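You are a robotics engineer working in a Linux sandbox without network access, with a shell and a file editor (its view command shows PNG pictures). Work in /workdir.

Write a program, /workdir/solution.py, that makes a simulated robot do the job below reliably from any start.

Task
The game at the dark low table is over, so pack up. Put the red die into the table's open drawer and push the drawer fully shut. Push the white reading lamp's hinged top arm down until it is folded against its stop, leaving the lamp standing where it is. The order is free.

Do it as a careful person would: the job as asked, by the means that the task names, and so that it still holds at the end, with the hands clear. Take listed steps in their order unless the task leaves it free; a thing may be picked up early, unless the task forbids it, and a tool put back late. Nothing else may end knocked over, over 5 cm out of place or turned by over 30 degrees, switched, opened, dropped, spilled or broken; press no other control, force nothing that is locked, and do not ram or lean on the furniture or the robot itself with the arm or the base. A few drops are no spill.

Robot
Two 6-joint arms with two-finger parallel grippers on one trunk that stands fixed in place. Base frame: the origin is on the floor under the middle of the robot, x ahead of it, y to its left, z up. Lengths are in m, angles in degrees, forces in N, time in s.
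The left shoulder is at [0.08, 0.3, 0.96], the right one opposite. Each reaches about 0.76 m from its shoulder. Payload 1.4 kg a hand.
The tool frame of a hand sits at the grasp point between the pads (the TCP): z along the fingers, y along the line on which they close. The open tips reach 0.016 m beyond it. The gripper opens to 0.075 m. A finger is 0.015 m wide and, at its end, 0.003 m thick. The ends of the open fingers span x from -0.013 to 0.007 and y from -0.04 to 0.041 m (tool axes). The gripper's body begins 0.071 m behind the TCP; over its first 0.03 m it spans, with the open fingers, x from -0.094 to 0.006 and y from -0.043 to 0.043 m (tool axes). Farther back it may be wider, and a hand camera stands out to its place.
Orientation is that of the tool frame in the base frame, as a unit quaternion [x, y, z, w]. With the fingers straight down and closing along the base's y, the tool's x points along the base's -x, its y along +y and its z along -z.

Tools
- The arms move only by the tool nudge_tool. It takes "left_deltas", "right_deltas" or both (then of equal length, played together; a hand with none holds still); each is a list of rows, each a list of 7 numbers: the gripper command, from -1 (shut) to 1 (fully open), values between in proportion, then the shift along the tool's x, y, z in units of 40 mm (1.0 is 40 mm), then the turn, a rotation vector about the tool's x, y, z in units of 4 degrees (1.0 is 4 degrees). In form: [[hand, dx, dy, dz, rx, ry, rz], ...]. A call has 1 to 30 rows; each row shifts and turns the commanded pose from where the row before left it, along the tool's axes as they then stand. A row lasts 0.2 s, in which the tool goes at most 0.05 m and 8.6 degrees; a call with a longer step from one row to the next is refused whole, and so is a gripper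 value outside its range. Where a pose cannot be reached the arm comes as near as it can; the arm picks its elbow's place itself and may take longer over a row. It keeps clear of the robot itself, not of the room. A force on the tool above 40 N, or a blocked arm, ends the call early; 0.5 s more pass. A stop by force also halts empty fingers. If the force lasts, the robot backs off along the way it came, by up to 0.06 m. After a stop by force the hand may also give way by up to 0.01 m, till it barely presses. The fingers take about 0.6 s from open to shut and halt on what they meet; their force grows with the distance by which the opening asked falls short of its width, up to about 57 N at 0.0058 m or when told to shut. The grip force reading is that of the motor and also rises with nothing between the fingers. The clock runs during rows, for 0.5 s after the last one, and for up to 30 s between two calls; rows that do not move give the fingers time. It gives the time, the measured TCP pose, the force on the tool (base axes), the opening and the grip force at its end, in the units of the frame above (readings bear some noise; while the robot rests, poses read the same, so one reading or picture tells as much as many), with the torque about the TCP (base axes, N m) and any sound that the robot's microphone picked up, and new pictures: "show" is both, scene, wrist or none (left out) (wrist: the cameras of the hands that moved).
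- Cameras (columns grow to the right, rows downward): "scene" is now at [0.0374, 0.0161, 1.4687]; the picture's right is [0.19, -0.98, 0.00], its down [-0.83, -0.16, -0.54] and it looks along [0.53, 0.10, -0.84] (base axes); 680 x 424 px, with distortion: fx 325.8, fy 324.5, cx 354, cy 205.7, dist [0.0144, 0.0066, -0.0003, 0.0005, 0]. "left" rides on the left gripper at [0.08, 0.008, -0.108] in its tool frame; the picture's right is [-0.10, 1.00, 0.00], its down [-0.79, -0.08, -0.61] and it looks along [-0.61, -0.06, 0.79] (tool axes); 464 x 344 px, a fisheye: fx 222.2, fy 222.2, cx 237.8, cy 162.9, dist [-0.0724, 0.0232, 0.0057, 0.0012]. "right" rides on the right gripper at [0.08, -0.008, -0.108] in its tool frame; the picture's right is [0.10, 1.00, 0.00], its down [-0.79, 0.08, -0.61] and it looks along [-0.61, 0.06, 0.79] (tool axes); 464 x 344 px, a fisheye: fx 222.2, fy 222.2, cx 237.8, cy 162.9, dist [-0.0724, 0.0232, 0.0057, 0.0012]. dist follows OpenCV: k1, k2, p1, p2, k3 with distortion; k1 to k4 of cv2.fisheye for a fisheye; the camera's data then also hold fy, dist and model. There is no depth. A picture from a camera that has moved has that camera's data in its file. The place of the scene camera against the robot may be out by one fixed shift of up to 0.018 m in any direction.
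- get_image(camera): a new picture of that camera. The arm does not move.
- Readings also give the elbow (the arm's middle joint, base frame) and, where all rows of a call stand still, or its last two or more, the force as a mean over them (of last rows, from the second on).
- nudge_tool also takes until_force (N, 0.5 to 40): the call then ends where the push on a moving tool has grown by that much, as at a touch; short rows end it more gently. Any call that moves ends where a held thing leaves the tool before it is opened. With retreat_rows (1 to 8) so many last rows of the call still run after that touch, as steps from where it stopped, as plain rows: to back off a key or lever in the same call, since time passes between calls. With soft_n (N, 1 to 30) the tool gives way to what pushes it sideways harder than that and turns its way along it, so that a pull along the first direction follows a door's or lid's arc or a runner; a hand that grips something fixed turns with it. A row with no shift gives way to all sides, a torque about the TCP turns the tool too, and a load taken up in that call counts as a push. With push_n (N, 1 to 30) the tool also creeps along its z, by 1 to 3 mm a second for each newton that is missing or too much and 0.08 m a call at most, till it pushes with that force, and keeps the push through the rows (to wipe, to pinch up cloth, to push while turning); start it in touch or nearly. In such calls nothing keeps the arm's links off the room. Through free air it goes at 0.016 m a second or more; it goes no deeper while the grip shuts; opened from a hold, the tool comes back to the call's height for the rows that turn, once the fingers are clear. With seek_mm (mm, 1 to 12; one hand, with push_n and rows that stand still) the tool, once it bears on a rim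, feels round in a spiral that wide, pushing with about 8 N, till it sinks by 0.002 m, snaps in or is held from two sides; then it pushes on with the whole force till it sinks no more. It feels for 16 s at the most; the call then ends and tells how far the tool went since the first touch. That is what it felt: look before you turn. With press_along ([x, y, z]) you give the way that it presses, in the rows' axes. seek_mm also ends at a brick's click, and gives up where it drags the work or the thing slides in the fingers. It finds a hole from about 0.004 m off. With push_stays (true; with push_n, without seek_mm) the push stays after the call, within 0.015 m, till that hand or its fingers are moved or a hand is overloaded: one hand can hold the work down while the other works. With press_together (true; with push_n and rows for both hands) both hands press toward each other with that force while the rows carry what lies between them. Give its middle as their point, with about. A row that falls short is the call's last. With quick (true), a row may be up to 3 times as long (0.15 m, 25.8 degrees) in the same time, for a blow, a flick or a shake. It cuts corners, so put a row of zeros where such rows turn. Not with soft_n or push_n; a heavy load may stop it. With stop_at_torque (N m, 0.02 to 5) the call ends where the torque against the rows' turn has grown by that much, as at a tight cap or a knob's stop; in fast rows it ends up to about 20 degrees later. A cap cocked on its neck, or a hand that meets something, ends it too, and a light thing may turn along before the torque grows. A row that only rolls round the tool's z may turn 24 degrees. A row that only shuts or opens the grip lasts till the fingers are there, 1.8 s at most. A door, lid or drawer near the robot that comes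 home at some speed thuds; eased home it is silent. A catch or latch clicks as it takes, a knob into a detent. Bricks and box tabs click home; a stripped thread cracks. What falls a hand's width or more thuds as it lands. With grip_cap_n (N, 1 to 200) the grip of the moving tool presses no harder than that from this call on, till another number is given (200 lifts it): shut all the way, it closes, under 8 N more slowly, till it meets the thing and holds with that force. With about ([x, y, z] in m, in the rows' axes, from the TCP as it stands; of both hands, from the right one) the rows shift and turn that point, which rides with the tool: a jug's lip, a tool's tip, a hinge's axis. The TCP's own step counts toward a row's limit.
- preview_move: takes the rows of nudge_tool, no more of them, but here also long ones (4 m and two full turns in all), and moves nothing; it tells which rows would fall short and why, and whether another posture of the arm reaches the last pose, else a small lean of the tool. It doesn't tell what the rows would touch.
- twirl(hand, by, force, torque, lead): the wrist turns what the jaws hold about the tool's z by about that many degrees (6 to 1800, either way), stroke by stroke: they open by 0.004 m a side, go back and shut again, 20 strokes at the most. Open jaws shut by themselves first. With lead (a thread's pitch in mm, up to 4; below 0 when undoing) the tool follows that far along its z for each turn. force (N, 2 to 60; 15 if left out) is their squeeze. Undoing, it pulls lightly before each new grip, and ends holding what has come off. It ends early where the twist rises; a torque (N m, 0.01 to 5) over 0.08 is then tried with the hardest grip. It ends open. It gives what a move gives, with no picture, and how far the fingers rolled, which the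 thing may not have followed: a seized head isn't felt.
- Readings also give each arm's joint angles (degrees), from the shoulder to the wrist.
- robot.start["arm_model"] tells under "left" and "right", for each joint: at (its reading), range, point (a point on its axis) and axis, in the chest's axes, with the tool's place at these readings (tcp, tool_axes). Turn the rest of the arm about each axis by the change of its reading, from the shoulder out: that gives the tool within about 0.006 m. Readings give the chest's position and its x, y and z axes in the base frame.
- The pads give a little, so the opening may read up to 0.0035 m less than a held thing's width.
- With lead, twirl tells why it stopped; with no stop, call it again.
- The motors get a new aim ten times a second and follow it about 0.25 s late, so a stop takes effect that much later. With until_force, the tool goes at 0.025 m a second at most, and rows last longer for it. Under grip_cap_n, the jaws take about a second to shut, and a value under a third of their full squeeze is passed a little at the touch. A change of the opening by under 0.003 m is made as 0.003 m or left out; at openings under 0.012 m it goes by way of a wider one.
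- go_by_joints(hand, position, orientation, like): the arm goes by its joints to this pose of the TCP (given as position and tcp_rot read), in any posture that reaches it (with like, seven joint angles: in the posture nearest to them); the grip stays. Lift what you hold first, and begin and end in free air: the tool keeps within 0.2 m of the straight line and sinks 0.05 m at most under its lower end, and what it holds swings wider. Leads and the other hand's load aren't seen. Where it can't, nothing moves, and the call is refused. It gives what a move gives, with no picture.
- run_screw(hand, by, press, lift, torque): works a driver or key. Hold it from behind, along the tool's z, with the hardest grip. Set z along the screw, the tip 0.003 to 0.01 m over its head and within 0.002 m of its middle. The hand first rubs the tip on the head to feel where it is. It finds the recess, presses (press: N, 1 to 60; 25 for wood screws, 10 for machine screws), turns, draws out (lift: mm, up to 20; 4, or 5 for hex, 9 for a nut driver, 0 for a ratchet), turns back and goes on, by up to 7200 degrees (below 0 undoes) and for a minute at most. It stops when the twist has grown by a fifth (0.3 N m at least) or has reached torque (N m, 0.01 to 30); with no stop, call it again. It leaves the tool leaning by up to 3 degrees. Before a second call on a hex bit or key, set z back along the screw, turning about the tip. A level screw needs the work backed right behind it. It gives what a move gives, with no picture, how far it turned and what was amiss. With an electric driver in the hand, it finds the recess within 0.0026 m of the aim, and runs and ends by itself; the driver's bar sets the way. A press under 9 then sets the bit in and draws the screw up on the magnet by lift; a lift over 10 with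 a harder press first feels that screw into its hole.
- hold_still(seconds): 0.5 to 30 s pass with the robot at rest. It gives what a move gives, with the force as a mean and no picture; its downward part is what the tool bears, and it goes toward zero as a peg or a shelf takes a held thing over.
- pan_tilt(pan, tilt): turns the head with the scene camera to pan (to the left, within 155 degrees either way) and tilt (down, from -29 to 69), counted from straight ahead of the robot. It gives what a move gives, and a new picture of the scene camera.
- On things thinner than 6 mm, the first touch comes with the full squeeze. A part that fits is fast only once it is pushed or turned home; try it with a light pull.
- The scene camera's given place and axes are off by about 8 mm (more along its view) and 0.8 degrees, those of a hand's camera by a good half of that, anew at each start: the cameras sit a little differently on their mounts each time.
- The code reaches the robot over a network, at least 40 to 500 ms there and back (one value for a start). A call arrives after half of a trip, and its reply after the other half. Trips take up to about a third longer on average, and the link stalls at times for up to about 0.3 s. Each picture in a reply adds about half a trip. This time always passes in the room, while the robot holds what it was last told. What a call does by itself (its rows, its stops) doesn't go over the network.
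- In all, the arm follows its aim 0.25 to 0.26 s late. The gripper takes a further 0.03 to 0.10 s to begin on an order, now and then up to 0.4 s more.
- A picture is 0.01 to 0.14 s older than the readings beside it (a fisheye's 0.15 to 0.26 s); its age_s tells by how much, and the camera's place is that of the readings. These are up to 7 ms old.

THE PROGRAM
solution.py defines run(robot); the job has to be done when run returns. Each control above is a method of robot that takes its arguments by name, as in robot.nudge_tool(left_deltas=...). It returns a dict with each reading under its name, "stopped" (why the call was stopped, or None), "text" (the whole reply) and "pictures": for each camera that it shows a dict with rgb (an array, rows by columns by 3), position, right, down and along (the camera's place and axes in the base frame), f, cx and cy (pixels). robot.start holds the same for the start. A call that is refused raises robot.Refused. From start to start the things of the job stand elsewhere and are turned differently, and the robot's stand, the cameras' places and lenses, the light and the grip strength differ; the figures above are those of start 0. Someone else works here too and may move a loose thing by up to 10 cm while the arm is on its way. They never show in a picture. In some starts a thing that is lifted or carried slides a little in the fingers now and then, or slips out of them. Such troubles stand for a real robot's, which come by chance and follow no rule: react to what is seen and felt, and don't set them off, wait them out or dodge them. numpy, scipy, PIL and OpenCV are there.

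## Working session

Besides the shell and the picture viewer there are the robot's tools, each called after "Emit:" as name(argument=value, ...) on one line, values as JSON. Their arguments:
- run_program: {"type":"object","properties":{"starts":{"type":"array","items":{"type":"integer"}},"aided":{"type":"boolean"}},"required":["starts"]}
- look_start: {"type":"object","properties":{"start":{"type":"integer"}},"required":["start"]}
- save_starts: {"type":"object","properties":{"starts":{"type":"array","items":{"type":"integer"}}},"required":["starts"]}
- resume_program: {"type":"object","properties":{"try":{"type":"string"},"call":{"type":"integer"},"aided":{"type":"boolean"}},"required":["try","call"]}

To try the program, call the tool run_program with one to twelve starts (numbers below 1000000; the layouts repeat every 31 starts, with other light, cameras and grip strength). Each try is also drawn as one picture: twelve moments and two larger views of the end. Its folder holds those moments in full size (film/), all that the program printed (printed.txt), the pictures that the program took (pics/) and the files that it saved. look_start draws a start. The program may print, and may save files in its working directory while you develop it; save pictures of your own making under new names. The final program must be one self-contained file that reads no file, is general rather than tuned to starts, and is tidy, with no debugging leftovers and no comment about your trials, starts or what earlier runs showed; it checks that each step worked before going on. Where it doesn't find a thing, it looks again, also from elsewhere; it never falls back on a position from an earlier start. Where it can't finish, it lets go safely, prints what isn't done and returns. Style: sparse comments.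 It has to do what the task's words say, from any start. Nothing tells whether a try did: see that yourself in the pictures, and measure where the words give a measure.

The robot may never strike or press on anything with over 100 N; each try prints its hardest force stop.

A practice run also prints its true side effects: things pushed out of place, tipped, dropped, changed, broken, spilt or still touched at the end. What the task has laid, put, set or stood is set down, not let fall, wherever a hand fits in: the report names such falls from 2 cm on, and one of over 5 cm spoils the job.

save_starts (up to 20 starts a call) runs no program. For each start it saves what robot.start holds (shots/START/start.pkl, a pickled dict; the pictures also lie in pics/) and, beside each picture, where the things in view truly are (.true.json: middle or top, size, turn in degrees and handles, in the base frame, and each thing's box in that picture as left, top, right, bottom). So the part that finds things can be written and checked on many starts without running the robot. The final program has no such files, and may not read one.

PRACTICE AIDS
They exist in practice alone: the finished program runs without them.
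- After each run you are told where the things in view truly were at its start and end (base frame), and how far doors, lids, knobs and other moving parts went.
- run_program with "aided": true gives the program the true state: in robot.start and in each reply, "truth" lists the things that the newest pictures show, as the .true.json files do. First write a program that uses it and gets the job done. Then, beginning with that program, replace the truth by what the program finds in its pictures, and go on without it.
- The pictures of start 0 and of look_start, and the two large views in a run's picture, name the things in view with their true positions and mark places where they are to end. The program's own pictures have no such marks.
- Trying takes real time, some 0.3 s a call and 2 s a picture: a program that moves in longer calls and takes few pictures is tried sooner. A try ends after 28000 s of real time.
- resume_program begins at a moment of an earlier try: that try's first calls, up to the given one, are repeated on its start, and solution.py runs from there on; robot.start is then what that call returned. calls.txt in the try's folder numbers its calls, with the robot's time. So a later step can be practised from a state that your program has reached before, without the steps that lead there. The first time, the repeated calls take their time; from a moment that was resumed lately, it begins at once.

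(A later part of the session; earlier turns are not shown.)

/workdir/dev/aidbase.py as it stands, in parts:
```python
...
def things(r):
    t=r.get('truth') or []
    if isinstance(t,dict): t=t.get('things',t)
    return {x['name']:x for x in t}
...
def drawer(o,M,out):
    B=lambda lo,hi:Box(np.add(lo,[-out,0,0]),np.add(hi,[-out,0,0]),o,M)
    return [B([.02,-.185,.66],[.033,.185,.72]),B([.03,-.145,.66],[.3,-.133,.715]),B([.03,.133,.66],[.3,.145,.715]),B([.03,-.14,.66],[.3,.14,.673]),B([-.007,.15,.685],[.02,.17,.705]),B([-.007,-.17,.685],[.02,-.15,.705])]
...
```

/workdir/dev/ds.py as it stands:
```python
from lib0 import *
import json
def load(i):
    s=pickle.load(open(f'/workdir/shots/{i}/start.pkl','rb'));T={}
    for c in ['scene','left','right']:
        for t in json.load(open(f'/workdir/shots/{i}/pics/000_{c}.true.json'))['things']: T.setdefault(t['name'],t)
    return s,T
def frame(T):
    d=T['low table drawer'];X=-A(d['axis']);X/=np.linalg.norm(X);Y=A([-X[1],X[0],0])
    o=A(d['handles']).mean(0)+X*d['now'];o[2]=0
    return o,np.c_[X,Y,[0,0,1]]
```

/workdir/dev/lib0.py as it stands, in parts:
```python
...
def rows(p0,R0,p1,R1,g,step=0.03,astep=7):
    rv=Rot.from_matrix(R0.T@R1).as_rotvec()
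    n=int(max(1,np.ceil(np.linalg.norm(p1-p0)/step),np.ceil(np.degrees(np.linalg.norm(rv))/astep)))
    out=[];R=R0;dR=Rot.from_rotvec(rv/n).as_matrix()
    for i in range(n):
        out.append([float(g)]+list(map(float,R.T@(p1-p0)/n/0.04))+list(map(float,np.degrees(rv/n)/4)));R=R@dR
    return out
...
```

View /workdir/pics/m.png

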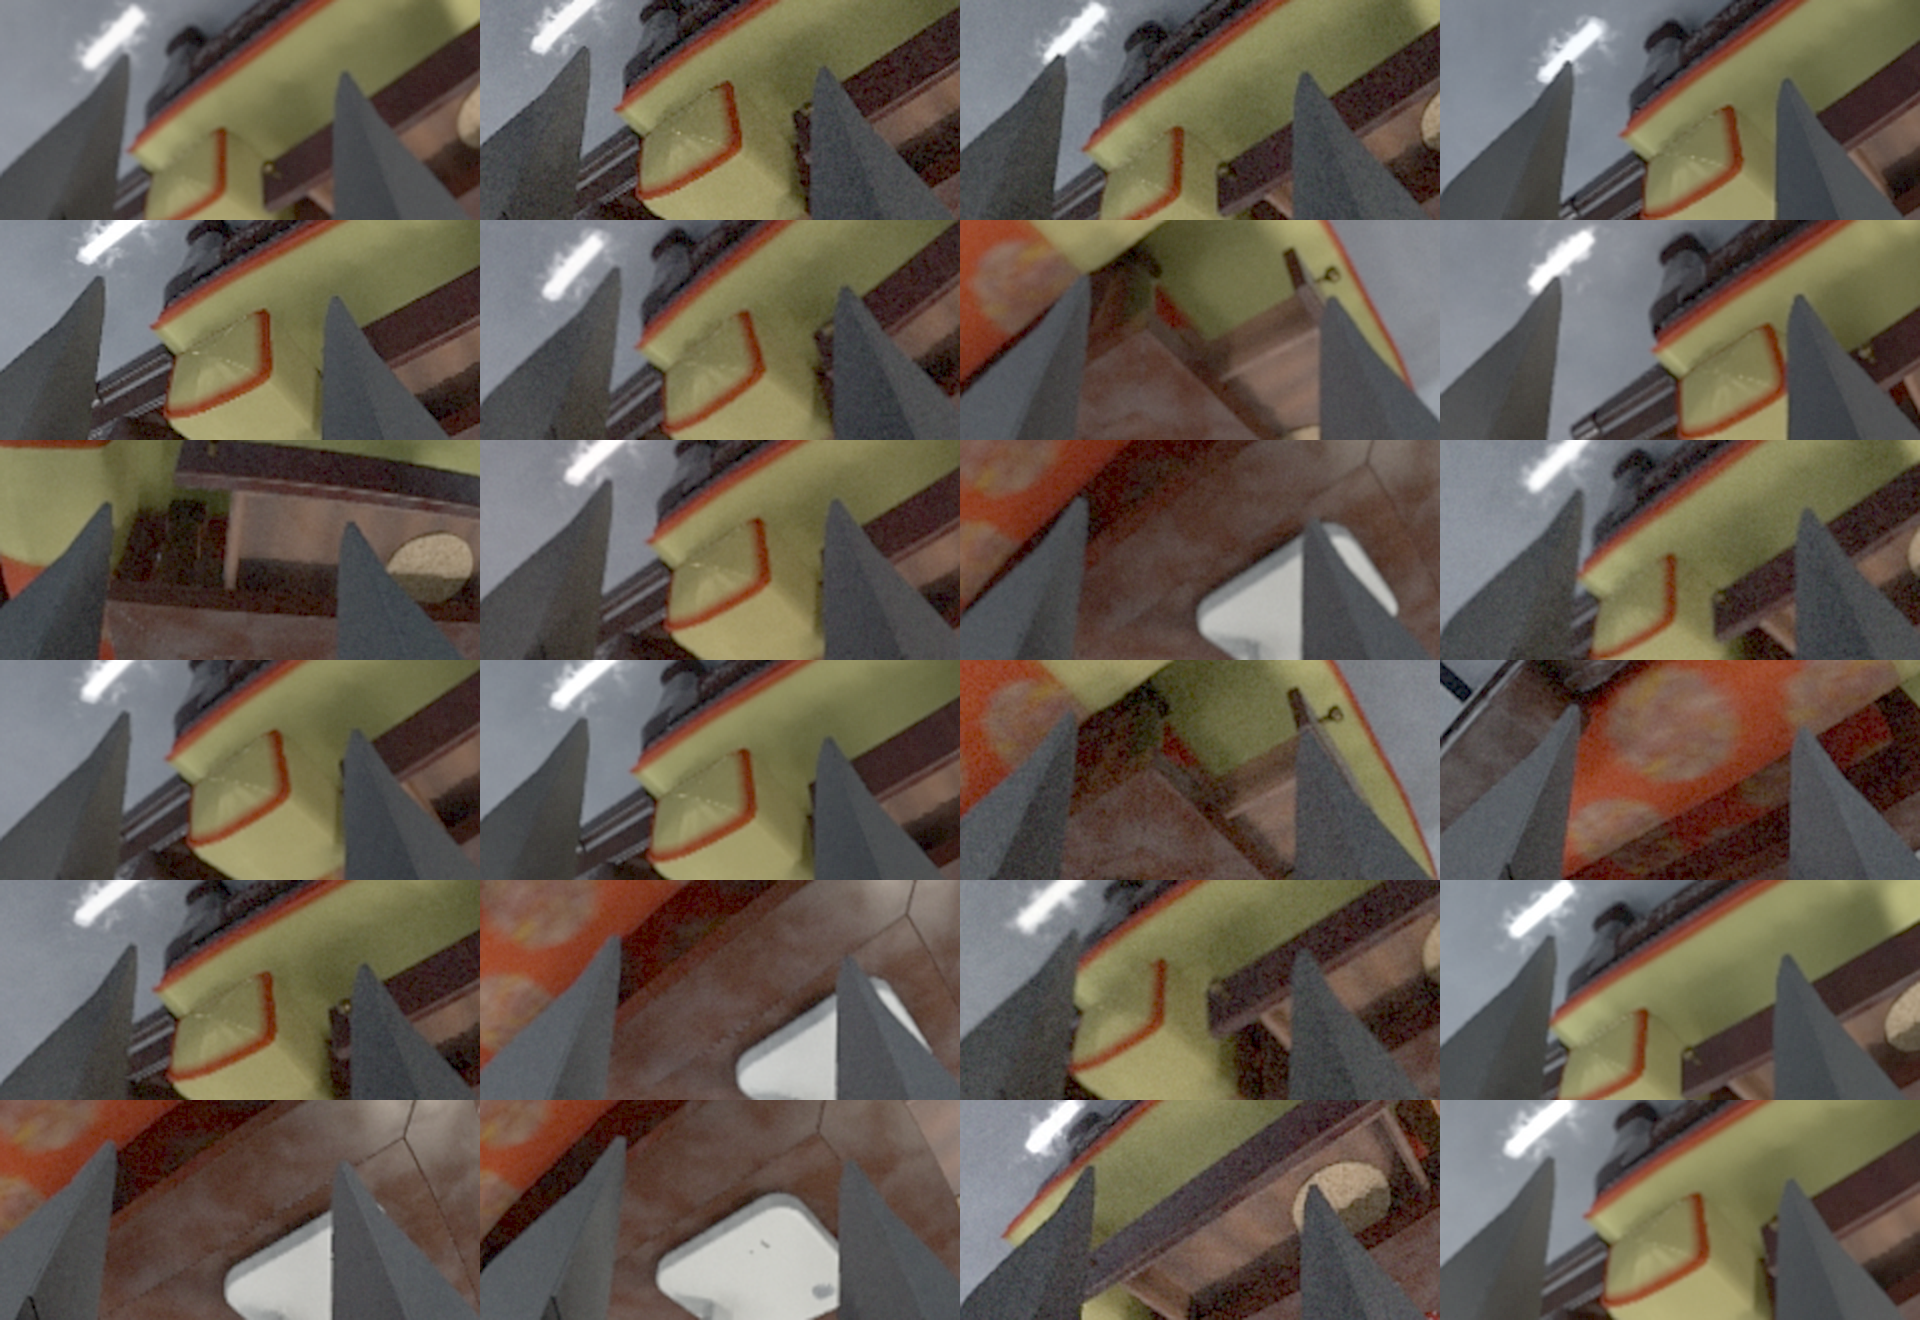

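```bash
cd /workdir/dev; cat > p1.py <<'E'
"""Pack up the low table: fold the lamp, put the die into the drawer, shut the drawer."""
import cv2
import numpy as np
from numpy import radians
from scipy import ndimage
from scipy.optimize import least_squares
from scipy.sparse.csgraph import dijkstra
from scipy.spatial.transform import Rotation

UP = np.array([0.0, 0.0, 1.0])


class Trouble(Exception):
    pass


def turn_z(angle):
    return Rotation.from_euler("z", angle).as_matrix()


def grid(*ranges):
    return np.stack(np.meshgrid(*ranges, indexing="ij"), -1).reshape(-1, len(ranges))


class Box:
    def __init__(self, low, high, origin=np.zeros(3), axes=np.eye(3)):
        self.half = (np.array(high) - low) / 2
        self.centre = origin + axes @ (low + self.half)
        self.axes = axes

    def distance(self, points):
        d = abs((points - self.centre) @ self.axes) - self.half
        return np.linalg.norm(np.maximum(d, 0), axis=-1) + np.minimum(d.max(-1), 0)


# ---- The robot. A posture is (swing, upper arm's elevation, elbow, wrist pitch, wrist yaw, roll).

SIDE = {"left": 1, "right": -1}
UPPER, FORE, WRIST = 0.264, 0.2523, 0.0738
WRIST_TO_TCP = np.array([0.0433, 0.0, 0.1667])
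LOWEST = radians([-140, -22, 6, -69, -80, -112])
HIGHEST = radians([140, 170, 155, 96, 80, 112])
STIFFNESS = np.array([80.0, 80.0, 80.0, 10.0, 10.0, 10.0])
MOST_LAG = 0.095
OPENING = 0.075
TIP = np.array([0.0, 0.0, 0.014])
TRUNK = [Box([-.2, -.41, 0], [.16, .41, .895]), Box([-.2, -.12, 0], [.1, .12, 1.55])]


def tool_axes(heading, tilt, roll=0.0):
    """Fingers leaning by tilt from straight down toward heading."""
    angles = np.stack(np.broadcast_arrays(heading, np.pi - tilt, roll), -1)
    return Rotation.from_euler("ZYZ", angles).as_matrix()


def forward(hand, q):
    """TCP, tool axes and the points (shoulder, elbow, wrist, hand's root) of postures q."""
    swing, up, bend, pitch, yaw, roll = np.atleast_2d(q).T[..., None]
    out = np.hstack([np.cos(swing), np.sin(swing), 0 * swing])
    left = np.cross(UP, out)

    def ray(angle):
        return out * np.cos(angle) + UP * np.sin(angle)

    shoulder = [0.06, 0.3 * SIDE[hand], 0.96] + 0.02 * out
    elbow = shoulder + UPPER * ray(up)
    wrist = elbow + FORE * ray(up - bend)
    ahead = ray(up - bend - pitch)
    root = wrist + WRIST * ahead
    z = ahead * np.cos(yaw) + left * np.sin(yaw)
    under = np.cross(left, ahead)
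    x = under * np.cos(roll) + np.cross(z, under) * np.sin(roll)
    axes = np.stack([x, np.cross(z, x), z], -1)
    return root + axes @ WRIST_TO_TCP, axes, (shoulder, elbow, wrist, root)


def inverse(hand, tcp, axes):
    """Postures for tool poses, NaN where out of reach."""
    root = np.atleast_2d(tcp - axes @ WRIST_TO_TCP - [0.06, 0.3 * SIDE[hand], 0.96])
    axes = np.broadcast_to(axes, (len(root), 3, 3))
    swing = np.arctan2(root[:, 1], root[:, 0])
    out = np.c_[np.cos(swing), np.sin(swing), 0 * swing]
    left = np.cross(UP, out)
    z = axes[:, :, 2]
    slope = np.arctan2((z * out).sum(1), -z[:, 2]) - np.pi / 2
    a = np.hypot(root[:, 0], root[:, 1]) - 0.02 - WRIST * np.cos(slope)
    b = root[:, 2] - WRIST * np.sin(slope)
    cosine = (a * a + b * b - UPPER ** 2 - FORE ** 2) / (2 * UPPER * FORE)
    bend = np.arccos(np.where(abs(cosine) <= 1, cosine, np.nan))
    up = np.arctan2(b, a) + np.arctan2(FORE * np.sin(bend), UPPER + FORE * np.cos(bend))
    under = out * np.sin(slope)[:, None] - UP * np.cos(slope)[:, None]
    roll = np.arctan2(-(axes[:, :, 1] * under).sum(1), (axes[:, :, 0] * under).sum(1))
    return np.c_[swing, up, bend, up - bend - slope, np.arcsin(np.clip((z * left).sum(1), -1, 1)), roll]


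def joint_room(q):
    return np.nan_to_num(np.minimum(q - LOWEST, HIGHEST - q).min(-1), nan=-1.0)


def loaded(hand, tcp, axes, force):
    """The pose to command so that the soft arm rests at this pose while its fingers push with force."""
    q = inverse(hand, tcp, axes)[0]
    if np.isnan(q).any():
        raise Trouble("out of the arm's reach")
    places = forward(hand, q + np.vstack([np.zeros(6), 1e-5 * np.eye(6)]))[0]
    q = q + (places[1:] - places[0]) / 1e-5 @ force / STIFFNESS
    tcps, axes, _ = forward(hand, np.clip(q, LOWEST, HIGHEST))
    return tcps[0], axes[0]


def hand_balls(gap):
    """Balls (x, y, z, radius in the tool frame) that fill the hand, the fingers' ends first."""
    finger = [(0, .002, .012, .004), (-.004, .003, -.002, .008), (-.003, .007, -.02, .01), (-.018, .004, -.022, .01),
              (-.006, .016, -.04, .012), (-.032, .012, -.042, .014), (-.006, .027, -.058, .013),
              (-.045, .025, -.058, .016), (-.08, .028, -.066, .013)]
    balls = [(x, s * (y + gap / 2), z, r) for x, y, z, r in finger for s in (1, -1)]
    balls += [(x, y, -.086, .018) for x in (-.008, -.044, -.08) for y in (-.03, 0, .03)]
    balls += [(-.043, 0, -.12, .032), (-.082, 0, -.118, .02), (.087, 0, -.119, .022), (.05, 0, -.125, .01),
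              (.015, 0, -.13, .012)]
    return np.array(balls)


def clearance(hand, q, gap, boxes, first=0):
    """Least distance of each posture from the boxes, leaving out the balls before first."""
    tcp, axes, (shoulder, elbow, wrist, root) = forward(hand, q)
    balls = hand_balls(gap)[first:]
    links = [root, wrist] + [wrist + s * (elbow - wrist) for s in (.2, .4, .6, .8, 1)] + [(elbow + shoulder) / 2]
    centres = np.concatenate([tcp[:, None] + balls[:, :3] @ axes.transpose(0, 2, 1), np.stack(links, 1)], 1)
    radii = np.r_[balls[:, 3], .05, .05, .04, .04, .04, .045, .055, .04]
    return np.nan_to_num(np.min([(b.distance(centres) - radii).min(1) for b in boxes], 0), nan=-1.0)


def workable(hand, q, gap, room=0.12):
    return (joint_room(q) > room) & (clearance(hand, q, gap, TRUNK) > 0.008)


def between(a, b, step):
    return np.linspace(a, b, int(abs(b - a).max() / step) + 2)


def route(hand, start, goal, gap, boxes, margin):
    """Postures from start to goal that keep margin from the boxes (less near the ends if these are closer)."""
    ends = np.minimum(clearance(hand, [start, goal], gap, boxes) - 0.003, margin)
    trunk = min(clearance(hand, [start, goal], gap, TRUNK).min() - 0.003, 0.01)
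    tips = forward(hand, [start, goal])[0]

    def free(q):
        near = np.linalg.norm(forward(hand, q)[0][:, None] - tips, axis=-1)
        need = np.minimum((ends + 0.15 * near).min(1), margin)
        return (clearance(hand, q, gap, boxes) > need) & (clearance(hand, q, gap, TRUNK) > trunk)

    rng = np.random.default_rng(0)
    for count in (0, 150, 500):
        nodes = start + rng.uniform(-.1, 1.1, (count, 1)) * (goal - start)
        nodes = nodes + rng.normal([0, .25, 0, 0, 0, 0], [.3, .35, .35, .35, .2, .15], (count, 6))
        nodes = np.clip(nodes, LOWEST + .1, HIGHEST - .1)
        nodes = np.vstack([start, goal, nodes[free(nodes)] if count else nodes])
        cost = np.linalg.norm((nodes[:, None] - nodes) * [1, 1, .7, .5, .4, .3], axis=-1) + 0.1
        passed = set()
        for _ in range(600):
            total, before = dijkstra(cost, indices=0, return_predecessors=True)
            if np.isinf(total[1]):
                break
            way = [1]
            while way[0] != 0:
                way.insert(0, before[way[0]])
            for a, b in zip(way, way[1:]):
                if (a, b) not in passed and not free(between(nodes[a], nodes[b], .03)).all():
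                    cost[a, b] = cost[b, a] = 0
                    break
                passed.add((a, b))
            else:
                return np.vstack([between(nodes[a], nodes[b], .08)[1:] for a, b in zip(way, way[1:])])
    raise Trouble("no free way for the arm")


class Arm:
    def __init__(self, robot, name):
        self.robot, self.name, self.gap = robot, name, OPENING
        self.read(robot.start)
        self.aim = self.tcp, self.axes

    def read(self, reply):
        self.tcp = np.array(reply[self.name + "_position"])
        self.axes = Rotation.from_quat(reply[self.name + "_tcp_rot"]).as_matrix()
        self.width = reply[self.name + "_finger_gap"]

    def posture(self):
        q = inverse(self.name, *self.aim)[0]
        return inverse(self.name, self.tcp, self.axes)[0] if np.isnan(q).any() else q

    def follow(self, tcps, axes, step=0.035, **options):
        rows, (place, frame) = [], self.aim
        for tcp, next_frame in zip(tcps, axes):
            turn = Rotation.from_matrix(frame.T @ next_frame).as_rotvec()
            n = int(max(np.linalg.norm(tcp - place) / step, np.linalg.norm(turn) / min(4 * step, 0.14))) + 1
            for _ in range(n):
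                shift = frame.T @ (tcp - place) / n
                rows.append(np.r_[2 * self.gap / OPENING - 1, shift / 0.04, np.degrees(turn / n) / 4].tolist())
                frame = frame @ Rotation.from_rotvec(turn / n).as_matrix()
            place = tcp
        for i in range(0, len(rows), 30):
            reply = self.robot.nudge_tool(**{self.name + "_deltas": rows[i:i + 30]}, **options)
            self.read(reply)
            if reply["stopped"] or "out of reach" in reply["text"]:
                self.aim = self.tcp, self.axes
                raise Trouble(reply["stopped"] or "out of the arm's reach")
        self.aim = place, Rotation.from_matrix(frame).as_matrix()

    def move(self, tcp, axes=None, step=0.02):
        self.follow([tcp], [self.aim[1] if axes is None else axes], step)

    def correct(self, tcp, axes, step=0.01):
        """Shift the command by what the measured pose lacks."""
        turn = Rotation.from_matrix(axes @ self.axes.T).as_rotvec()
        self.move(self.aim[0] + tcp - self.tcp, Rotation.from_rotvec(0.5 * turn).as_matrix() @ self.aim[1], step)

    def settle(self, tcp, axes, within=0.002):
        for _ in range(5):
            if np.linalg.norm(tcp - self.tcp) < within:
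                break
            self.correct(tcp, axes)

    def sink(self, tcp, axes, spare=0.015):
        """Lower the tool toward tcp, and at most spare beyond it, until it rests on something."""
        short = 0.0
        while short < 0.005:
            before = self.tcp[2]
            if before < tcp[2] - spare:
                raise Trouble("nothing to rest on")
            step = np.clip(before - tcp[2] - 0.012, 0.004, 0.02)
            self.correct(np.r_[tcp[:2], before - step], axes)
            short = max(short + step - (before - self.tcp[2]) - 0.0005, 0.0)
            if self.tcp[2] > tcp[2] + spare:
                if short > 0.025:
                    raise Trouble("something is in the way")
                short = min(short, 0.0049) if before - self.tcp[2] > 0.3 * step else short

    def grip(self, gap, force=200):
        self.gap = gap
        for _ in range(2):
            self.follow([self.aim[0]], [self.aim[1]], grip_cap_n=force)

    def travel(self, goal, boxes, margin=0.045):
        self.follow(*forward(self.name, route(self.name, self.posture(), goal, self.gap, boxes, margin))[:2])

    def rest_posture(self):
        swing = radians(55) * SIDE[self.name]
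        place = np.array([.06, .3 * SIDE[self.name], .98]) + turn_z(swing)[:, 0] * .24
        return inverse(self.name, place, tool_axes(swing, 0))[0]

    def stow(self):
        """Draw the hand in toward the shoulder, then swing it out of the view."""
        swing = self.posture()[0]
        self.move(np.array([.06, .3 * SIDE[self.name], .93]) + turn_z(swing)[:, 0] * .2, tool_axes(swing, 0), .03)
        self.follow(*forward(self.name, between(self.posture(), self.rest_posture(), .12)[1:])[:2])

    def picture(self):
        self.read(self.robot.hold_still(seconds=0.5))
        return self.robot.get_image(camera=self.name)["pictures"][self.name]


# ---- The things. The table's frame has its origin under the middle of the top's front edge and x into the table.

TOP, DRAWER_FLOOR, DRAWER_FACE, DIE = 0.755, 0.673, 0.02, 0.016
PIVOT, FOLDED = 1.047, radians(86)


class Table:
    def __init__(self, x, y, yaw, out):
        self.origin, self.yaw, self.out = np.array([x, y, 0.0]), yaw, out

    @property
    def axes(self):
        return turn_z(self.yaw)

    def world(self, points):
        return self.origin + points @ self.axes.T

    def local(self, points):
        return (points - self.origin) @ self.axes

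    def boxes(self):
        """The table, and the bed with its cushions and rails around it."""
        spans = [([-.003, -.235, .73], [.76, .235, TOP]), ([.025, -.22, .5], [.74, .22, .73]),
                 ([-.25, -2, 0], [1, 2, .54]), ([-.2, .25, 0], [1, 2, .67]), ([-.2, -2, 0], [1, -.25, .67]),
                 ([-.22, -2, 0], [1, -.42, .8])]
        return [Box(low, high, self.origin, self.axes) for low, high in spans]

    def drawer_boxes(self):
        spans = [([0, -.185, .66], [.013, .185, .72]), ([0, -.145, .66], [.28, -.13, .715]),
                 ([0, .13, .66], [.28, .145, .715]), ([-.03, .15, .68], [0, .17, .705]),
                 ([-.03, -.17, .68], [0, -.15, .705])]
        face = self.world(np.array([DRAWER_FACE - self.out, 0, 0]))
        return [Box(low, high, face, self.axes) for low, high in spans]


class Lamp:
    """Stands in the table's frame; its own x runs from the level head's end to the hinge."""

    def __init__(self, table, x, y, turn, angle):
        self.table, self.place, self.turn, self.angle = table, np.array([x, y, PIVOT]), turn, angle

    @property
    def pivot(self):
        return self.table.world(self.place)

    @property
    def yaw(self):
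        return self.table.yaw + self.turn

    def on_head(self, radius, angle):
        return self.pivot - radius * turn_z(self.yaw) @ [np.cos(angle), 0, np.sin(angle)]

    def angle_of(self, point):
        x, _, z = (self.pivot - point) @ turn_z(self.yaw)
        return np.arctan2(z, x)

    def boxes(self):
        axes = turn_z(self.yaw)
        head = axes @ Rotation.from_euler("y", -self.angle).as_matrix()
        return [Box([-.2, -.019, -.007], [.01, .019, .007], self.pivot, head),
                Box([.005, -.015, -.29], [.025, .015, .01], self.pivot, axes),
                Box([-.092, -.06, -.292], [.038, .06, -.27], self.pivot, axes)]
E
cat > t6.py <<'E'
from p1 import *
from ds import load,frame
def layouts(ids=range(31)):
    for i in ids:
        s,T=load(i);o,M=frame(T);t=Table(o[0],o[1],np.arctan2(M[1,0],M[0,0]),.12);yield i,t,Lamp(t,.184,-.1,0,0),t.local(np.array(T['dice']['centre']))
if __name__=='__main__':
  for i,t,l,d in layouts([0,1,6,7,8,10,15,18,21,22,26,27]):
    l.angle=FOLDED;res=[]
    for hand in SIDE:
        g=grid(np.arange(-.1,.101,.05),radians(np.arange(-45,46,15)),radians([-105,-90,-75,0,75,90,105]),radians(np.arange(20,90,10)),radians(np.arange(50,91,5)))
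        g=g[g[:,3]<=g[:,4]];y,hd,roll,t0,t1=g.T
        good=np.ones(len(g),bool);cl=np.ones(len(g))
        for X,f in [(-.135,0),(-.1,0),(-.06,.5),(-.02,1),(.025,1)]:
            R=tool_axes(t.yaw+hd,t0+f*(t1-t0),roll);q=inverse(hand,t.world(np.c_[X+0*y,y,.682+0*y])-R@TIP,R)
            good&=workable(hand,q,0);cl=np.minimum(cl,clearance(hand,q,0,t.boxes()+l.boxes(),6))
            t.out=max(.02-X,0);cl=np.minimum(cl,clearance(hand,q,0,t.drawer_boxes(),6)+.012)
        sc=np.where(good,np.minimum(cl,.012),-1)-.002*abs(hd)-.001*(t1-t0)
        k=sc.argmax();res.append('%s cl %.3f y%.2f hd%.0f roll%.0f t%.0f-%.0f'%(hand,cl[k] if good[k] else -1,y[k],*np.degrees(g[k,1:])))
    print(i,res)
E
time python3 t6.py
```

```text
0 ['left cl 0.013 y0.10 hd-30 roll90 t60-75', 'right cl 0.016 y-0.10 hd0 roll75 t80-80']
1 ['left cl 0.013 y0.05 hd-15 roll105 t50-70', 'right cl 0.012 y-0.10 hd0 roll105 t60-70']
6 ['left cl 0.014 y-0.10 hd-15 roll75 t70-75', 'right cl 0.012 y-0.10 hd0 roll-105 t70-70']
7 ['left cl 0.012 y0.10 hd0 roll105 t60-70', 'right cl 0.012 y-0.10 hd0 roll105 t60-70']
8 ['left cl 0.015 y0.10 hd0 roll90 t30-75', 'right cl 0.012 y0.10 hd0 roll-105 t30-70']
10 ['left cl 0.012 y0.05 hd0 roll-105 t60-70', 'right cl 0.012 y-0.10 hd0 roll-105 t50-70']
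15 ['left cl 0.012 y0.05 hd0 roll-105 t50-70', 'right cl 0.012 y0.00 hd0 roll-105 t60-70']
18 ['left cl 0.013 y0.10 hd-15 roll105 t30-70', 'right cl 0.012 y-0.10 hd0 roll105 t70-70']
21 ['left cl 0.011 y0.10 hd0 roll-90 t50-70', 'right cl 0.012 y0.00 hd0 roll-105 t50-70']
22 ['left cl -1.000 y-0.10 hd0 roll-105 t50-50', 'right cl 0.016 y-0.10 hd0 roll-75 t80-80']
26 ['left cl -0.017 y0.00 hd-45 roll0 t20-80', 'right cl 0.002 y0.10 hd-15 roll-105 t20-65']
27 ['left cl 0.012 y0.05 hd0 roll-105 t60-70', 'right cl 0.012 y-0.10 hd0 roll-105 t70-70']
real	1m25.909s
user	1m23.192s
sys	0m2.649s
```

```bash
cd /workdir/dev; cat > p3.py <<'E'


# ---- Plans

HOLD_AT, HALFWAY = 0.176, radians(60)
ON_HEAD = np.array([0.0, 0.0, 0.002])
ON_DIE = np.array([-0.002, 0.0, 0.008])


def cheapest(options):
    options = [option for option in options if np.isfinite(option[0])]
    if not options:
        raise Trouble("no arm reaches it")
    return min(options, key=lambda option: option[0])[1:]


def plan_fold(arms, lamp, end):
    """The arm, its heading, and the least tilt of its fingers at each angle of the lamp's head."""
    angles = np.linspace(lamp.angle, end + radians(2), 12)
    tilts = radians(np.arange(25.0, 93.0))
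    angle, tilt = grid(angles, tilts).T
    points = np.array([lamp.on_head(HOLD_AT, a) for a in angles]).repeat(len(tilts), 0)
    options = []
    for arm in arms:
        for aside in radians([0, -4, 4, -8, 8, -12, 12, -17, 17, -22, 22]):
            axes = tool_axes(lamp.yaw + aside, tilt)
            q = inverse(arm.name, points - axes @ ON_HEAD, axes)
            good = (tilt > angle - radians(22)) & workable(arm.name, q, 0.035)
            good = good.reshape(len(angles), -1)
            if good.any(1).all():
                least = good.argmax(1)
                sideways = abs(q[:, 4].reshape(good.shape)[np.arange(len(angles)), least]).max()
                cost = 2.5 * abs(aside) + tilts[least][-1] + 0.3 * tilts[least][0] + 0.5 * sideways
                options.append((cost, arm, lamp.yaw + aside, angles, tilts[least]))
    return cheapest(options)


def fold_load(lamp, angle, torque, foot):
    """The force at the grip that has this torque about the hinge and aims at the base, foot ahead of the hinge."""
    grip = HOLD_AT * np.array([np.cos(angle), -np.sin(angle)])
    line = np.array([foot, TOP - PIVOT]) - grip
    ahead, up = line * torque / (grip[1] * line[0] - grip[0] * line[1])
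    return turn_z(lamp.yaw) @ [-ahead, 0, up]


def plan_lamp_view(arm, lamp, heading, boxes):
    """A posture from which the hand's camera looks down on the lamp's head."""
    back, high, tilt = grid(np.arange(.06, .17, .02), np.arange(.02, .15, .02), radians(np.arange(15, 65, 5))).T
    axes = tool_axes(heading, tilt)
    tcp = lamp.on_head(HOLD_AT, lamp.angle) - back[:, None] * turn_z(lamp.yaw)[:, 0] + high[:, None] * UP
    q = inverse(arm.name, tcp, axes)
    good = workable(arm.name, q, OPENING) & (clearance(arm.name, q, OPENING, boxes) > 0.045)
    cost = abs(back - 0.07) + abs(high - 0.08) + 0.15 * abs(tilt - radians(25))
    return cheapest(zip(np.where(good, cost, np.inf), q))[0]


def plan_pick(arms, die, boxes):
    options = []
    for arm in arms:
        toward = np.arctan2(die[1] - 0.3 * SIDE[arm.name], die[0] - 0.06)
        aside, tilt = grid(radians(np.arange(-90, 91, 10)), radians(np.arange(0, 56, 4))).T
        axes = tool_axes(toward + aside, tilt)
        cost = abs(tilt - radians(8)) + 0.1 * abs(aside)
        for rise in (0.0, 0.03, 0.07):
            q = inverse(arm.name, die + rise * UP - axes @ ON_DIE, axes)
            cost = cost + 40 * np.maximum(0.03 - clearance(arm.name, q, 0.05, boxes), 0) / 3
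            cost[~workable(arm.name, q, 0.05, 0.2) | (clearance(arm.name, q, 0.05, boxes) < 0.004)] = np.inf
        options += [(c, arm, a) for c, a in zip(cost, axes)]
    return cheapest(options)


def plan_place(arm, table, side, boxes):
    """Where in the drawer the die goes, and how the hand stands for it."""
    x, y, aside, tilt = grid(np.arange(-.06, -.02, .004), side * np.array([.035, .06, .085]),
                             radians(np.arange(-30, 31, 10)), radians(np.arange(20, 51, 5))).T
    axes = tool_axes(table.yaw + aside, tilt)
    spots = table.world(np.c_[x, y, 0 * x + DRAWER_FLOOR + DIE / 2])
    cost = 0.002 * abs(aside) + 0.02 * abs(abs(y) - 0.06)
    room = np.full(len(x), 0.02)
    for rise in (0.0, 0.05, 0.11):
        q = inverse(arm.name, spots + rise * UP - axes @ ON_DIE, axes)
        room = np.minimum(room, clearance(arm.name, q, 0.03, boxes))
        cost[~workable(arm.name, q, 0.03)] = np.inf
    return cheapest(zip(np.where(room > 0.002, cost - room, np.inf), spots, axes))


def push_pose(table, x, y, aside, roll, first, last):
    """The hand with its fingers' end at x before the drawer; it levels out to get under the table's edge."""
    tilt = first + (last - first) * np.clip((x + 0.09) / (DRAWER_FACE + 0.09), 0, 1)
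    axes = tool_axes(table.yaw + aside, tilt, roll)
    return table.world(np.stack(np.broadcast_arrays(x, y, 0.68), -1)) - axes @ TIP, axes


def plan_push(arms, table, boxes):
    choices = grid([-.1, -.05, 0, .05, .1], radians(np.arange(-45, 46, 15)), radians([-100, -80, 80, 100]),
                   radians([20, 30, 45, 60, 75]), radians([55, 62, 68, 75, 82]))
    options = []
    for arm in arms:
        ways, room = choices, np.full(len(choices), 0.012)
        for x in np.linspace(DRAWER_FACE + 0.004, DRAWER_FACE - table.out - 0.035, 6):
            q = inverse(arm.name, *push_pose(table, x, *ways.T))
            good = joint_room(q) > 0.15
            good[good] = workable(arm.name, q[good], 0)
            ways, room = ways[good], np.minimum(room[good], clearance(arm.name, q[good], 0, boxes, 6))
        y, aside, _, first, last = ways.T
        cost = 0.004 * abs(aside) + 0.003 * abs(last - first) + 0.01 * abs(y) - room
        options += [(c, arm, way) for c, way in zip(np.where(room > 0, cost, np.inf), ways)]
    return cheapest(options)
E
cat > t7.py <<'E'
import time
exec(open('p1.py').read()+open('p3.py').read())
from ds import load,frame
class A_:
    def __init__(s,n): s.name=n
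arms=[A_('left'),A_('right')]
seen=set()
for i in range(31):
    s,T=load(i);o,M=frame(T);t=Table(o[0],o[1],np.arctan2(M[1,0],M[0,0]),.12);l=Lamp(t,.184,-.1,0,0);die=np.array(T['dice']['centre'])
    t0=time.time();out='%d '%i;key=tuple(o.round(2));D=lambda a:np.degrees(a).round()
    if key not in seen:
        for a0,a1 in ((0,HALFWAY),(HALFWAY,FOLDED)):
            l.angle=a0;arm,hd,an,ti=plan_fold(arms,l,a1);out+='fold %s %d %s '%(arm.name,D(hd-l.yaw),D(ti[[0,5,-1]]))
            if a0==0:
                q=plan_lamp_view(arm,l,hd,t.boxes()+l.boxes());p,R,_=forward(arm.name,q);out+='view %s t%d '%(((p[0]-l.on_head(HOLD_AT,0))@t.axes).round(2),D(np.arccos(-R[0,2,2])))
    l.angle=FOLDED
    arm,R=plan_pick(arms,die,l.boxes());out+='pick %s t%d '%(arm.name,D(np.arccos(-R[2,2])))
    try:
        sp,R=plan_place(arm,t,-1,t.boxes()+t.drawer_boxes()+l.boxes());q=inverse(arm.name,sp-R@ON_DIE,R)
        out+='place %s t%d h%d cl%.3f '%(t.local(sp)[:2].round(3),D(np.arccos(-R[2,2])),D(np.arctan2(R[1,2],R[0,2])-t.yaw),clearance(arm.name,q,.03,t.boxes()+t.drawer_boxes())[0])
    except Trouble: out+='NOPLACE '
    if key not in seen:
        arm,w=plan_push(arms,t,t.boxes()+l.boxes());out+='push %s %.2f %s cl %.3f'%(arm.name,w[0],D(w[1:]),clearance(arm.name,inverse(arm.name,*push_pose(t,.024,*w)),0,t.boxes(),6)[0])
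    seen.add(key);print(out,'%.1fs'%(time.time()-t0))
E
python3 t7.py
```

```text
Traceback (most recent call last):
  File "/workdir/dev/t7.py", line 13, in <module>
    l.angle=a0;arm,hd,an,ti=plan_fold(arms,l,a1);out+='fold %s %d %s '%(arm.name,D(hd-l.yaw),D(ti[[0,5,-1]]))
                            ~~~~~~~~~^^^^^^^^^^^
  File "<string>", line 359, in plan_fold
  File "<string>", line 337, in cheapest
Trouble: no arm reaches it
```

```bash
cd /workdir/dev; cat > t8.py <<'E'
exec(open('p1.py').read()+open('p3.py').read())
from t6 import layouts
for i,t,l,d in layouts([0,7,22,1]):
  for hand in SIDE:
    out=''
    for aside in (0,-5,-10,-15,-20,-25,-30):
        best=-1
        for z in np.arange(.03,-.04,-.002):
            tl=radians(np.arange(60,95));R=tool_axes(l.yaw+radians(aside),tl);q=inverse(hand,l.on_head(.176,radians(86))-R@[0,0,z],R)
            ok=joint_room(q)>radians(3)
            if ok.any(): best=(z,np.degrees(tl[ok]).min())
        out+=' %d:%s'%(aside,np.round(best,3))
    print(i,hand,out)
E
python3 t8.py; python3 -c "
import pickle;s=pickle.load(open('/workdir/shots/0/start.pkl','rb'));print(s['arm_model']['right']['range'])"
```

```text
0 left  0:-1 -5:-1 -10:-1 -15:-1 -20:-1 -25:-1 -30:-1
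0 right  0:[1.8e-02 8.8e+01] -5:[1.0e-02 8.9e+01] -10:[4.e-03 9.e+01] -15:[-0. 92.] -20:[-0. 88.] -25:[-0. 88.] -30:[-0. 91.]
7 left  0:[-3.2e-02  8.9e+01] -5:[-3.8e-02  8.0e+01] -10:[-3.8e-02  7.3e+01] -15:[-3.8e-02  6.8e+01] -20:[-3.8e-02  6.4e+01] -25:[-3.8e-02  6.1e+01] -30:[-3.8e-02  6.0e+01]
7 right  0:[8.0e-03 8.8e+01] -5:[4.0e-03 9.1e+01] -10:[4.0e-03 8.8e+01] -15:[4.0e-03 8.9e+01] -20:[6.e-03 9.e+01] -25:[1.e-02 9.e+01] -30:[1.6e-02 9.0e+01]
22 left  0:-1 -5:-1 -10:-1 -15:-1 -20:-1 -25:-1 -30:-1
22 right  0:[-1.2e-02  8.9e+01] -5:[-2.2e-02  8.9e+01] -10:[-3.e-02  9.e+01] -15:[-3.6e-02  9.2e+01] -20:[-3.8e-02  8.8e+01] -25:[-3.8e-02  8.5e+01] -30:[-3.8e-02  8.4e+01]
1 left  0:-1 -5:-1 -10:[-2.0e-03  8.8e+01] -15:[-2.8e-02  8.7e+01] -20:[-3.8e-02  8.2e+01] -25:[-3.8e-02  7.5e+01] -30:[-3.8e-02  7.1e+01]
1 right  0:[-2.8e-02  9.0e+01] -5:[-3.2e-02  9.1e+01] -10:[-3.4e-02  9.1e+01] -15:[-3.4e-02  8.9e+01] -20:[-3.4e-02  9.0e+01] -25:[-3.2e-02  9.0e+01] -30:[-3.0e-02  9.4e+01]
[[-148.0, 173.0], [-88.0, 118.0], [0.0, 0.0], [2.0, 175.0], [-88.0, 88.0], [2.0, 178.0], [-118.0, 118.0]]
```

```bash
cd /workdir/dev; python3 - <<'E'
s=open('p1.py').read()
s=s.replace('"""Postures for tool poses, NaN where out of reach."""','"""Postures for tool poses; the elbow is straight where they are out of reach."""')
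s=s.replace("bend = np.arccos(np.where(abs(cosine) <= 1, cosine, np.nan))","bend = np.arccos(np.clip(cosine, -1, 1))")
s=s.replace("LOWEST = radians([-140, -22, 6,","LOWEST = radians([-140, -22, 3,")
s=s.replace("return np.nan_to_num(np.minimum(q - LOWEST, HIGHEST - q).min(-1), nan=-1.0)","return np.minimum(q - LOWEST, HIGHEST - q).min(-1)")
s=s.replace('''    if np.isnan(q).any():
        raise Trouble("out of the arm's reach")
''','')
s=s.replace("return np.nan_to_num(np.min([(b.distance(centres) - radii).min(1) for b in boxes], 0), nan=-1.0)","return np.min([(b.distance(centres) - radii).min(1) for b in boxes], 0)")
s=s.replace('''        q = inverse(self.name, *self.aim)[0]
        return inverse(self.name, self.tcp, self.axes)[0] if np.isnan(q).any() else q
''','''        return inverse(self.name, *self.aim)[0]
''')
open('p1.py','w').write(s)
s=open('p3.py').read()
s=s.replace("ON_HEAD = np.array([0.0, 0.0, 0.002])","ON_HEAD = np.array([0.0, 0.0, 0.008])")
s=s.replace("end + radians(2), 12)","end, 12)").replace("workable(arm.name, q, 0.035)","workable(arm.name, q, 0.035, 0.07)")
open('p3.py','w').write(s)
E
python3 t7.py
```

```text
0 fold right 0 [57. 51. 61.] view [-0.08  0.    0.08] t60 fold right -8 [58. 66. 86.] pick left t8 NOPLACE push right 0.00 [  0. 100.  60.  68.] cl 0.012 1.1s
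1 fold right 0 [46. 40. 48.] view [-0.08 -0.    0.08] t50 fold right 0 [48. 56. 68.] pick left t8 place [-0.036 -0.035] t35 h-20 cl0.005 push right -0.05 [  0. 100.  60.  68.] cl 0.012 1.1s
2 pick left t12 NOPLACE  0.3s
3 pick left t20 place [-0.036 -0.035] t35 h-20 cl0.005  0.3s
4 pick left t16 place [-0.036 -0.035] t35 h-20 cl0.005  0.3s
5 pick left t8 place [-0.036 -0.035] t35 h-20 cl0.005  0.3s
6 fold right 0 [39. 25. 38.] view [-0.06 -0.    0.06] t60 fold right 0 [38. 50. 65.] pick right t44 place [-0.024 -0.06 ] t40 h0 cl0.015 push left 0.00 [   0. -100.   60.   68.] cl 0.012 0.9s
7 fold right 0 [52. 47. 57.] view [-0.08  0.    0.08] t50 fold right 0 [57. 65. 87.] pick left t8 place [-0.024 -0.06 ] t40 h0 cl0.015 push right -0.05 [  0. 100.  60.  68.] cl 0.012 1.2s
8 fold right 0 [25. 25. 38.] view [-0.08  0.    0.08] t35 fold right 0 [38. 50. 65.] pick right t24 place [-0.024 -0.06 ] t40 h0 cl0.015 push right 0.05 [   0. -100.   30.   68.] cl 0.012 1.0s
9 pick left t8 place [-0.036 -0.035] t35 h-20 cl0.005  0.3s
10 fold left 0 [38. 32. 40.] view [-0.08  0.    0.08] t40 fold left 0 [40. 50. 65.] pick right t16 place [-0.024 -0.06 ] t40 h0 cl0.015 push left 0.05 [   0. -100.   60.   68.] cl 0.012 1.1s
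11 pick left t20 NOPLACE  0.3s
12 pick left t20 place [-0.036 -0.035] t35 h-20 cl0.005  0.3s
13 pick left t32 place [-0.036 -0.035] t35 h-20 cl0.005  0.3s
14 pick right t44 place [-0.024 -0.06 ] t40 h0 cl0.015  0.3sTraceback (most recent call last):
  File "/workdir/dev/t7.py", line 15, in <module>
    q=plan_lamp_view(arm,l,hd,t.boxes()+l.boxes());p,R,_=forward(arm.name,q);out+='view %s t%d '%(((p[0]-l.on_head(HOLD_AT,0))@t.axes).round(2),D(np.arccos(-R[0,2,2])))
  File "<string>", line 375, in plan_lamp_view
  File "<string>", line 334, in cheapest
Trouble: no arm reaches it
```

```bash
cd /workdir/dev; python3 - <<'E'
s=open('p3.py').read()
a=s.index('def plan_lamp_view');b=s.index('def push_pose')
s=s[:a]+'''def plan_lamp_view(arm, lamp, boxes):
    """A posture from which the hand's camera looks down on the whole lamp."""
    aside, back, high, tilt = grid(radians(np.arange(-45, 46, 15)), np.arange(-.02, .25, .03),
                                   np.arange(0, .15, .025), radians(np.arange(15, 65, 5))).T
    axes = tool_axes(lamp.yaw + aside, tilt)
    grip = lamp.on_head(HOLD_AT, lamp.angle)
    tcp = grip - back[:, None] * turn_z(lamp.yaw + aside)[:, :, 0] + high[:, None] * UP
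    q = inverse(arm.name, tcp, axes)
    good = workable(arm.name, q, OPENING, 0.08) & (clearance(arm.name, q, OPENING, boxes) > 0.045)
    steep = []
    for point in lamp.on_head(0.1, lamp.angle), lamp.on_head(0.09, 0) * [1, 1, 0] + TOP * UP:
        sight = point - tcp - axes @ CAMERA
        steep.append(np.arccos(-sight[:, 2] / np.linalg.norm(sight, axis=1)))
    cost = 0.6 * steep[0] + 0.2 * abs(aside) + np.linalg.norm(tcp - grip, axis=1)
    cost += 3 * np.maximum(tilt - steep[1], 0) + 3 * np.maximum(steep[0] - tilt - radians(45), 0)
    return cheapest(zip(np.where(good, cost, np.inf), q))[0]


def plan_pick(arm, die, boxes):
    toward = np.arctan2(die[1] - 0.3 * SIDE[arm.name], die[0] - 0.06)
    aside, tilt = grid(radians(np.arange(-90, 91, 10)), radians(np.arange(0, 50, 4))).T
    axes = tool_axes(toward + aside, tilt)
    cost = abs(tilt - radians(8)) + 0.1 * abs(aside)
    for rise in (0.0, 0.03, 0.07):
        q = inverse(arm.name, die + rise * UP - axes @ ON_DIE, axes)
        room = clearance(arm.name, q, 0.05, boxes)
        cost += 15 * np.maximum(0.03 - room, 0)
        cost[~workable(arm.name, q, 0.05, 0.15) | (room < 0.004)] = np.inf
    return cost.min(), axes[cost.argmin()]


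def plan_place(arm, table, side, boxes):
    """Where in the drawer the die goes, and how the hand stands for it."""
    x, y, aside, tilt, roll = grid(np.arange(-.06, -.02, .006), side * np.array([.015, .04, .07]),
                                   radians(np.arange(-60, 61, 15)), radians(np.arange(25, 61, 5)),
                                   radians(np.arange(-45, 46, 15))).T
    axes = tool_axes(table.yaw + aside, tilt, roll)
    spots = table.world(np.c_[x, y, 0 * x + DRAWER_FLOOR + DIE / 2])
    cost = 0.1 * abs(aside) + 0.3 * abs(roll) + 3 * abs(abs(y) - 0.055)
    room = np.full(len(x), 0.016)
    for rise in (0.0, 0.04, 0.08, 0.11):
        q = inverse(arm.name, spots + rise * UP - axes @ ON_DIE, axes)
        good = (joint_room(q) > 0.12) & (room > 0)
        good[good] = workable(arm.name, q[good], 0.03)
        room[good] = np.minimum(room[good], clearance(arm.name, q[good], 0.03, boxes))
        room[~good] = 0
    cost = np.where(room > 0, cost + 60 * (0.016 - room), np.inf)
    return cost.min(), spots[cost.argmin()], axes[cost.argmin()]


'''+s[b:]
open('p3.py','w').write(s)
s=open('p1.py').read()
s=s.replace("TIP = np.array([0.0, 0.0, 0.014])\n","TIP = np.array([0.0, 0.0, 0.014])\nCAMERA = np.array([0.08, 0.0, -0.108])\n")
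open('p1.py','w').write(s)
s=open('t7.py').read()
s=s.replace("plan_lamp_view(arm,l,hd,","plan_lamp_view(arm,l,")
a=s.index("    arm,R=plan_pick");b=s.index("    if key not in seen:\n        arm,w")
s=s[:a]+'''    for arm in arms:
        c,R=plan_pick(arm,die,l.boxes())
        if not np.isfinite(c): continue
        out+='| %s pick t%d '%(arm.name[0],D(np.arccos(-R[2,2])))
        c2,sp,R=plan_place(arm,t,-1,t.boxes()+t.drawer_boxes()+l.boxes());q=inverse(arm.name,sp-R@ON_DIE,R)
        e=Rotation.from_matrix(t.axes.T@R).as_euler('ZYZ')
        out+='place %s h%d t%d r%d cl%.3f '%(t.local(sp)[:2].round(3),D(e[0]),180-D(e[1]),D(e[2]),clearance(arm.name,q,.03,t.boxes()+t.drawer_boxes())[0]) if np.isfinite(c2) else 'NO '
'''+s[b:]
s=s.replace("out+='push %s","0 and 'push %s").replace("out+='fold %s %d %s '%(arm.name,D(hd-l.yaw),D(ti[[0,5,-1]]))","out+='%s%d '%(arm.name[0],D(hd-l.yaw))")
open('t7.py','w').write(s)
E
python3 t7.py
```

```text
0 r0 view [-0.1   0.03  0.02] t40 r-8 | l pick t8 NO  1.0s
1 r0 view [-0.1   0.    0.05] t40 r0 | l pick t8 place [-0.024 -0.04 ] h-15 t40 r-15 cl0.010 | r pick t36 place [-0.024 -0.04 ] h0 t40 r0 cl0.015  1.9s
2 | l pick t12 NO | r pick t40 place [-0.024 -0.04 ] h0 t40 r0 cl0.015  0.7s
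3 | l pick t20 place [-0.024 -0.04 ] h-15 t40 r-15 cl0.010 | r pick t36 place [-0.024 -0.04 ] h0 t40 r0 cl0.015  0.9s
4 | l pick t16 place [-0.024 -0.04 ] h-15 t40 r-15 cl0.010 | r pick t40 place [-0.024 -0.04 ] h0 t40 r0 cl0.015  0.9s
5 | l pick t8 place [-0.024 -0.04 ] h-15 t40 r-15 cl0.010 | r pick t36 place [-0.024 -0.04 ] h0 t40 r0 cl0.015  0.9s
6 r0 view [-0.06 -0.04  0.05] t30 r0 | r pick t44 place [-0.024 -0.04 ] h0 t40 r0 cl0.015  1.2s
7 r0 view [-0.1  -0.    0.02] t40 r0 | l pick t8 place [-0.024 -0.04 ] h0 t40 r0 cl0.015  1.3s
8 r0 view [-0.07  0.    0.07] t30 r0 | l pick t36 place [-0.024 -0.015] h0 t40 r0 cl0.015 | r pick t24 place [-0.024 -0.04 ] h0 t40 r0 cl0.015  1.7s
9 | l pick t8 place [-0.024 -0.04 ] h-15 t40 r-15 cl0.010 | r pick t28 place [-0.024 -0.04 ] h0 t40 r0 cl0.015  0.9s
10 l0 view [-0.07 -0.    0.05] t35 l0 | l pick t20 place [-0.024 -0.04 ] h0 t40 r0 cl0.015 | r pick t16 place [-0.024 -0.04 ] h0 t40 r0 cl0.015  1.9s
11 | l pick t20 NO | r pick t32 place [-0.024 -0.04 ] h0 t40 r0 cl0.015  0.7s
12 | l pick t20 place [-0.024 -0.04 ] h-15 t40 r-15 cl0.010 | r pick t28 place [-0.024 -0.04 ] h0 t40 r0 cl0.015  0.9s
13 | l pick t32 place [-0.024 -0.04 ] h-15 t40 r-15 cl0.010  0.3s
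14 | r pick t44 place [-0.024 -0.04 ] h0 t40 r0 cl0.015  0.5s
15 r0 view [-0.06 -0.03  0.05] t35 r0 | r pick t16 place [-0.024 -0.04 ] h0 t40 r0 cl0.015  1.3s
16 | l pick t20 place [-0.024 -0.04 ] h-15 t40 r-15 cl0.010 | r pick t44 place [-0.024 -0.04 ] h0 t40 r0 cl0.015  0.9s
17 | l pick t36 place [-0.024 -0.04 ] h0 t40 r0 cl0.015  0.7s
18 r0 view [-0.1  -0.    0.05] t40 r0 | l pick t8 place [-0.03 -0.04] h-30 t45 r-15 cl0.006 | r pick t32 place [-0.024 -0.04 ] h0 t40 r0 cl0.015  1.6s
19 | l pick t8 NO  0.1s
20 | l pick t28 place [-0.024 -0.04 ] h0 t40 r0 cl0.015 | r pick t44 place [-0.024 -0.04 ] h0 t40 r0 cl0.015  1.1s
21 l0 view [-0.1  -0.    0.05] t35 l0 | l pick t36 place [-0.024 -0.04 ] h0 t40 r0 cl0.015 | r pick t20 place [-0.024 -0.04 ] h0 t40 r0 cl0.015  1.9s
22 r0 view [-0.1   0.03  0.03] t40 r0 | l pick t44 NO | r pick t32 place [-0.024 -0.04 ] h0 t40 r0 cl0.015  1.3s
23 | l pick t12 place [-0.024 -0.04 ] h-15 t40 r-15 cl0.010  0.3s
24 | l pick t12 place [-0.024 -0.04 ] h-15 t40 r-15 cl0.010  0.3s
25 | l pick t12 place [-0.024 -0.04 ] h-15 t40 r-15 cl0.010 | r pick t20 place [-0.024 -0.04 ] h0 t40 r0 cl0.015  0.9s
26 r0 view [-0.04  0.    0.07] t30 r0 | l pick t36 place [-0.024 -0.015] h-15 t40 r-15 cl0.010 | r pick t24 place [-0.024 -0.04 ] h0 t40 r0 cl0.015  1.3s
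27 r0 view [-0.07 -0.02  0.05] t35 r0 | r pick t24 place [-0.024 -0.04 ] h0 t40 r0 cl0.015  1.2s
28 | r pick t36 place [-0.024 -0.04 ] h0 t40 r0 cl0.015  0.4s
29 | l pick t32 place [-0.024 -0.04 ] h-15 t40 r-15 cl0.010  0.3s
30 | l pick t20 place [-0.024 -0.04 ] h-15 t40 r-15 cl0.010 | r pick t24 place [-0.024 -0.04 ] h0 t40 r0 cl0.015  0.9s
```

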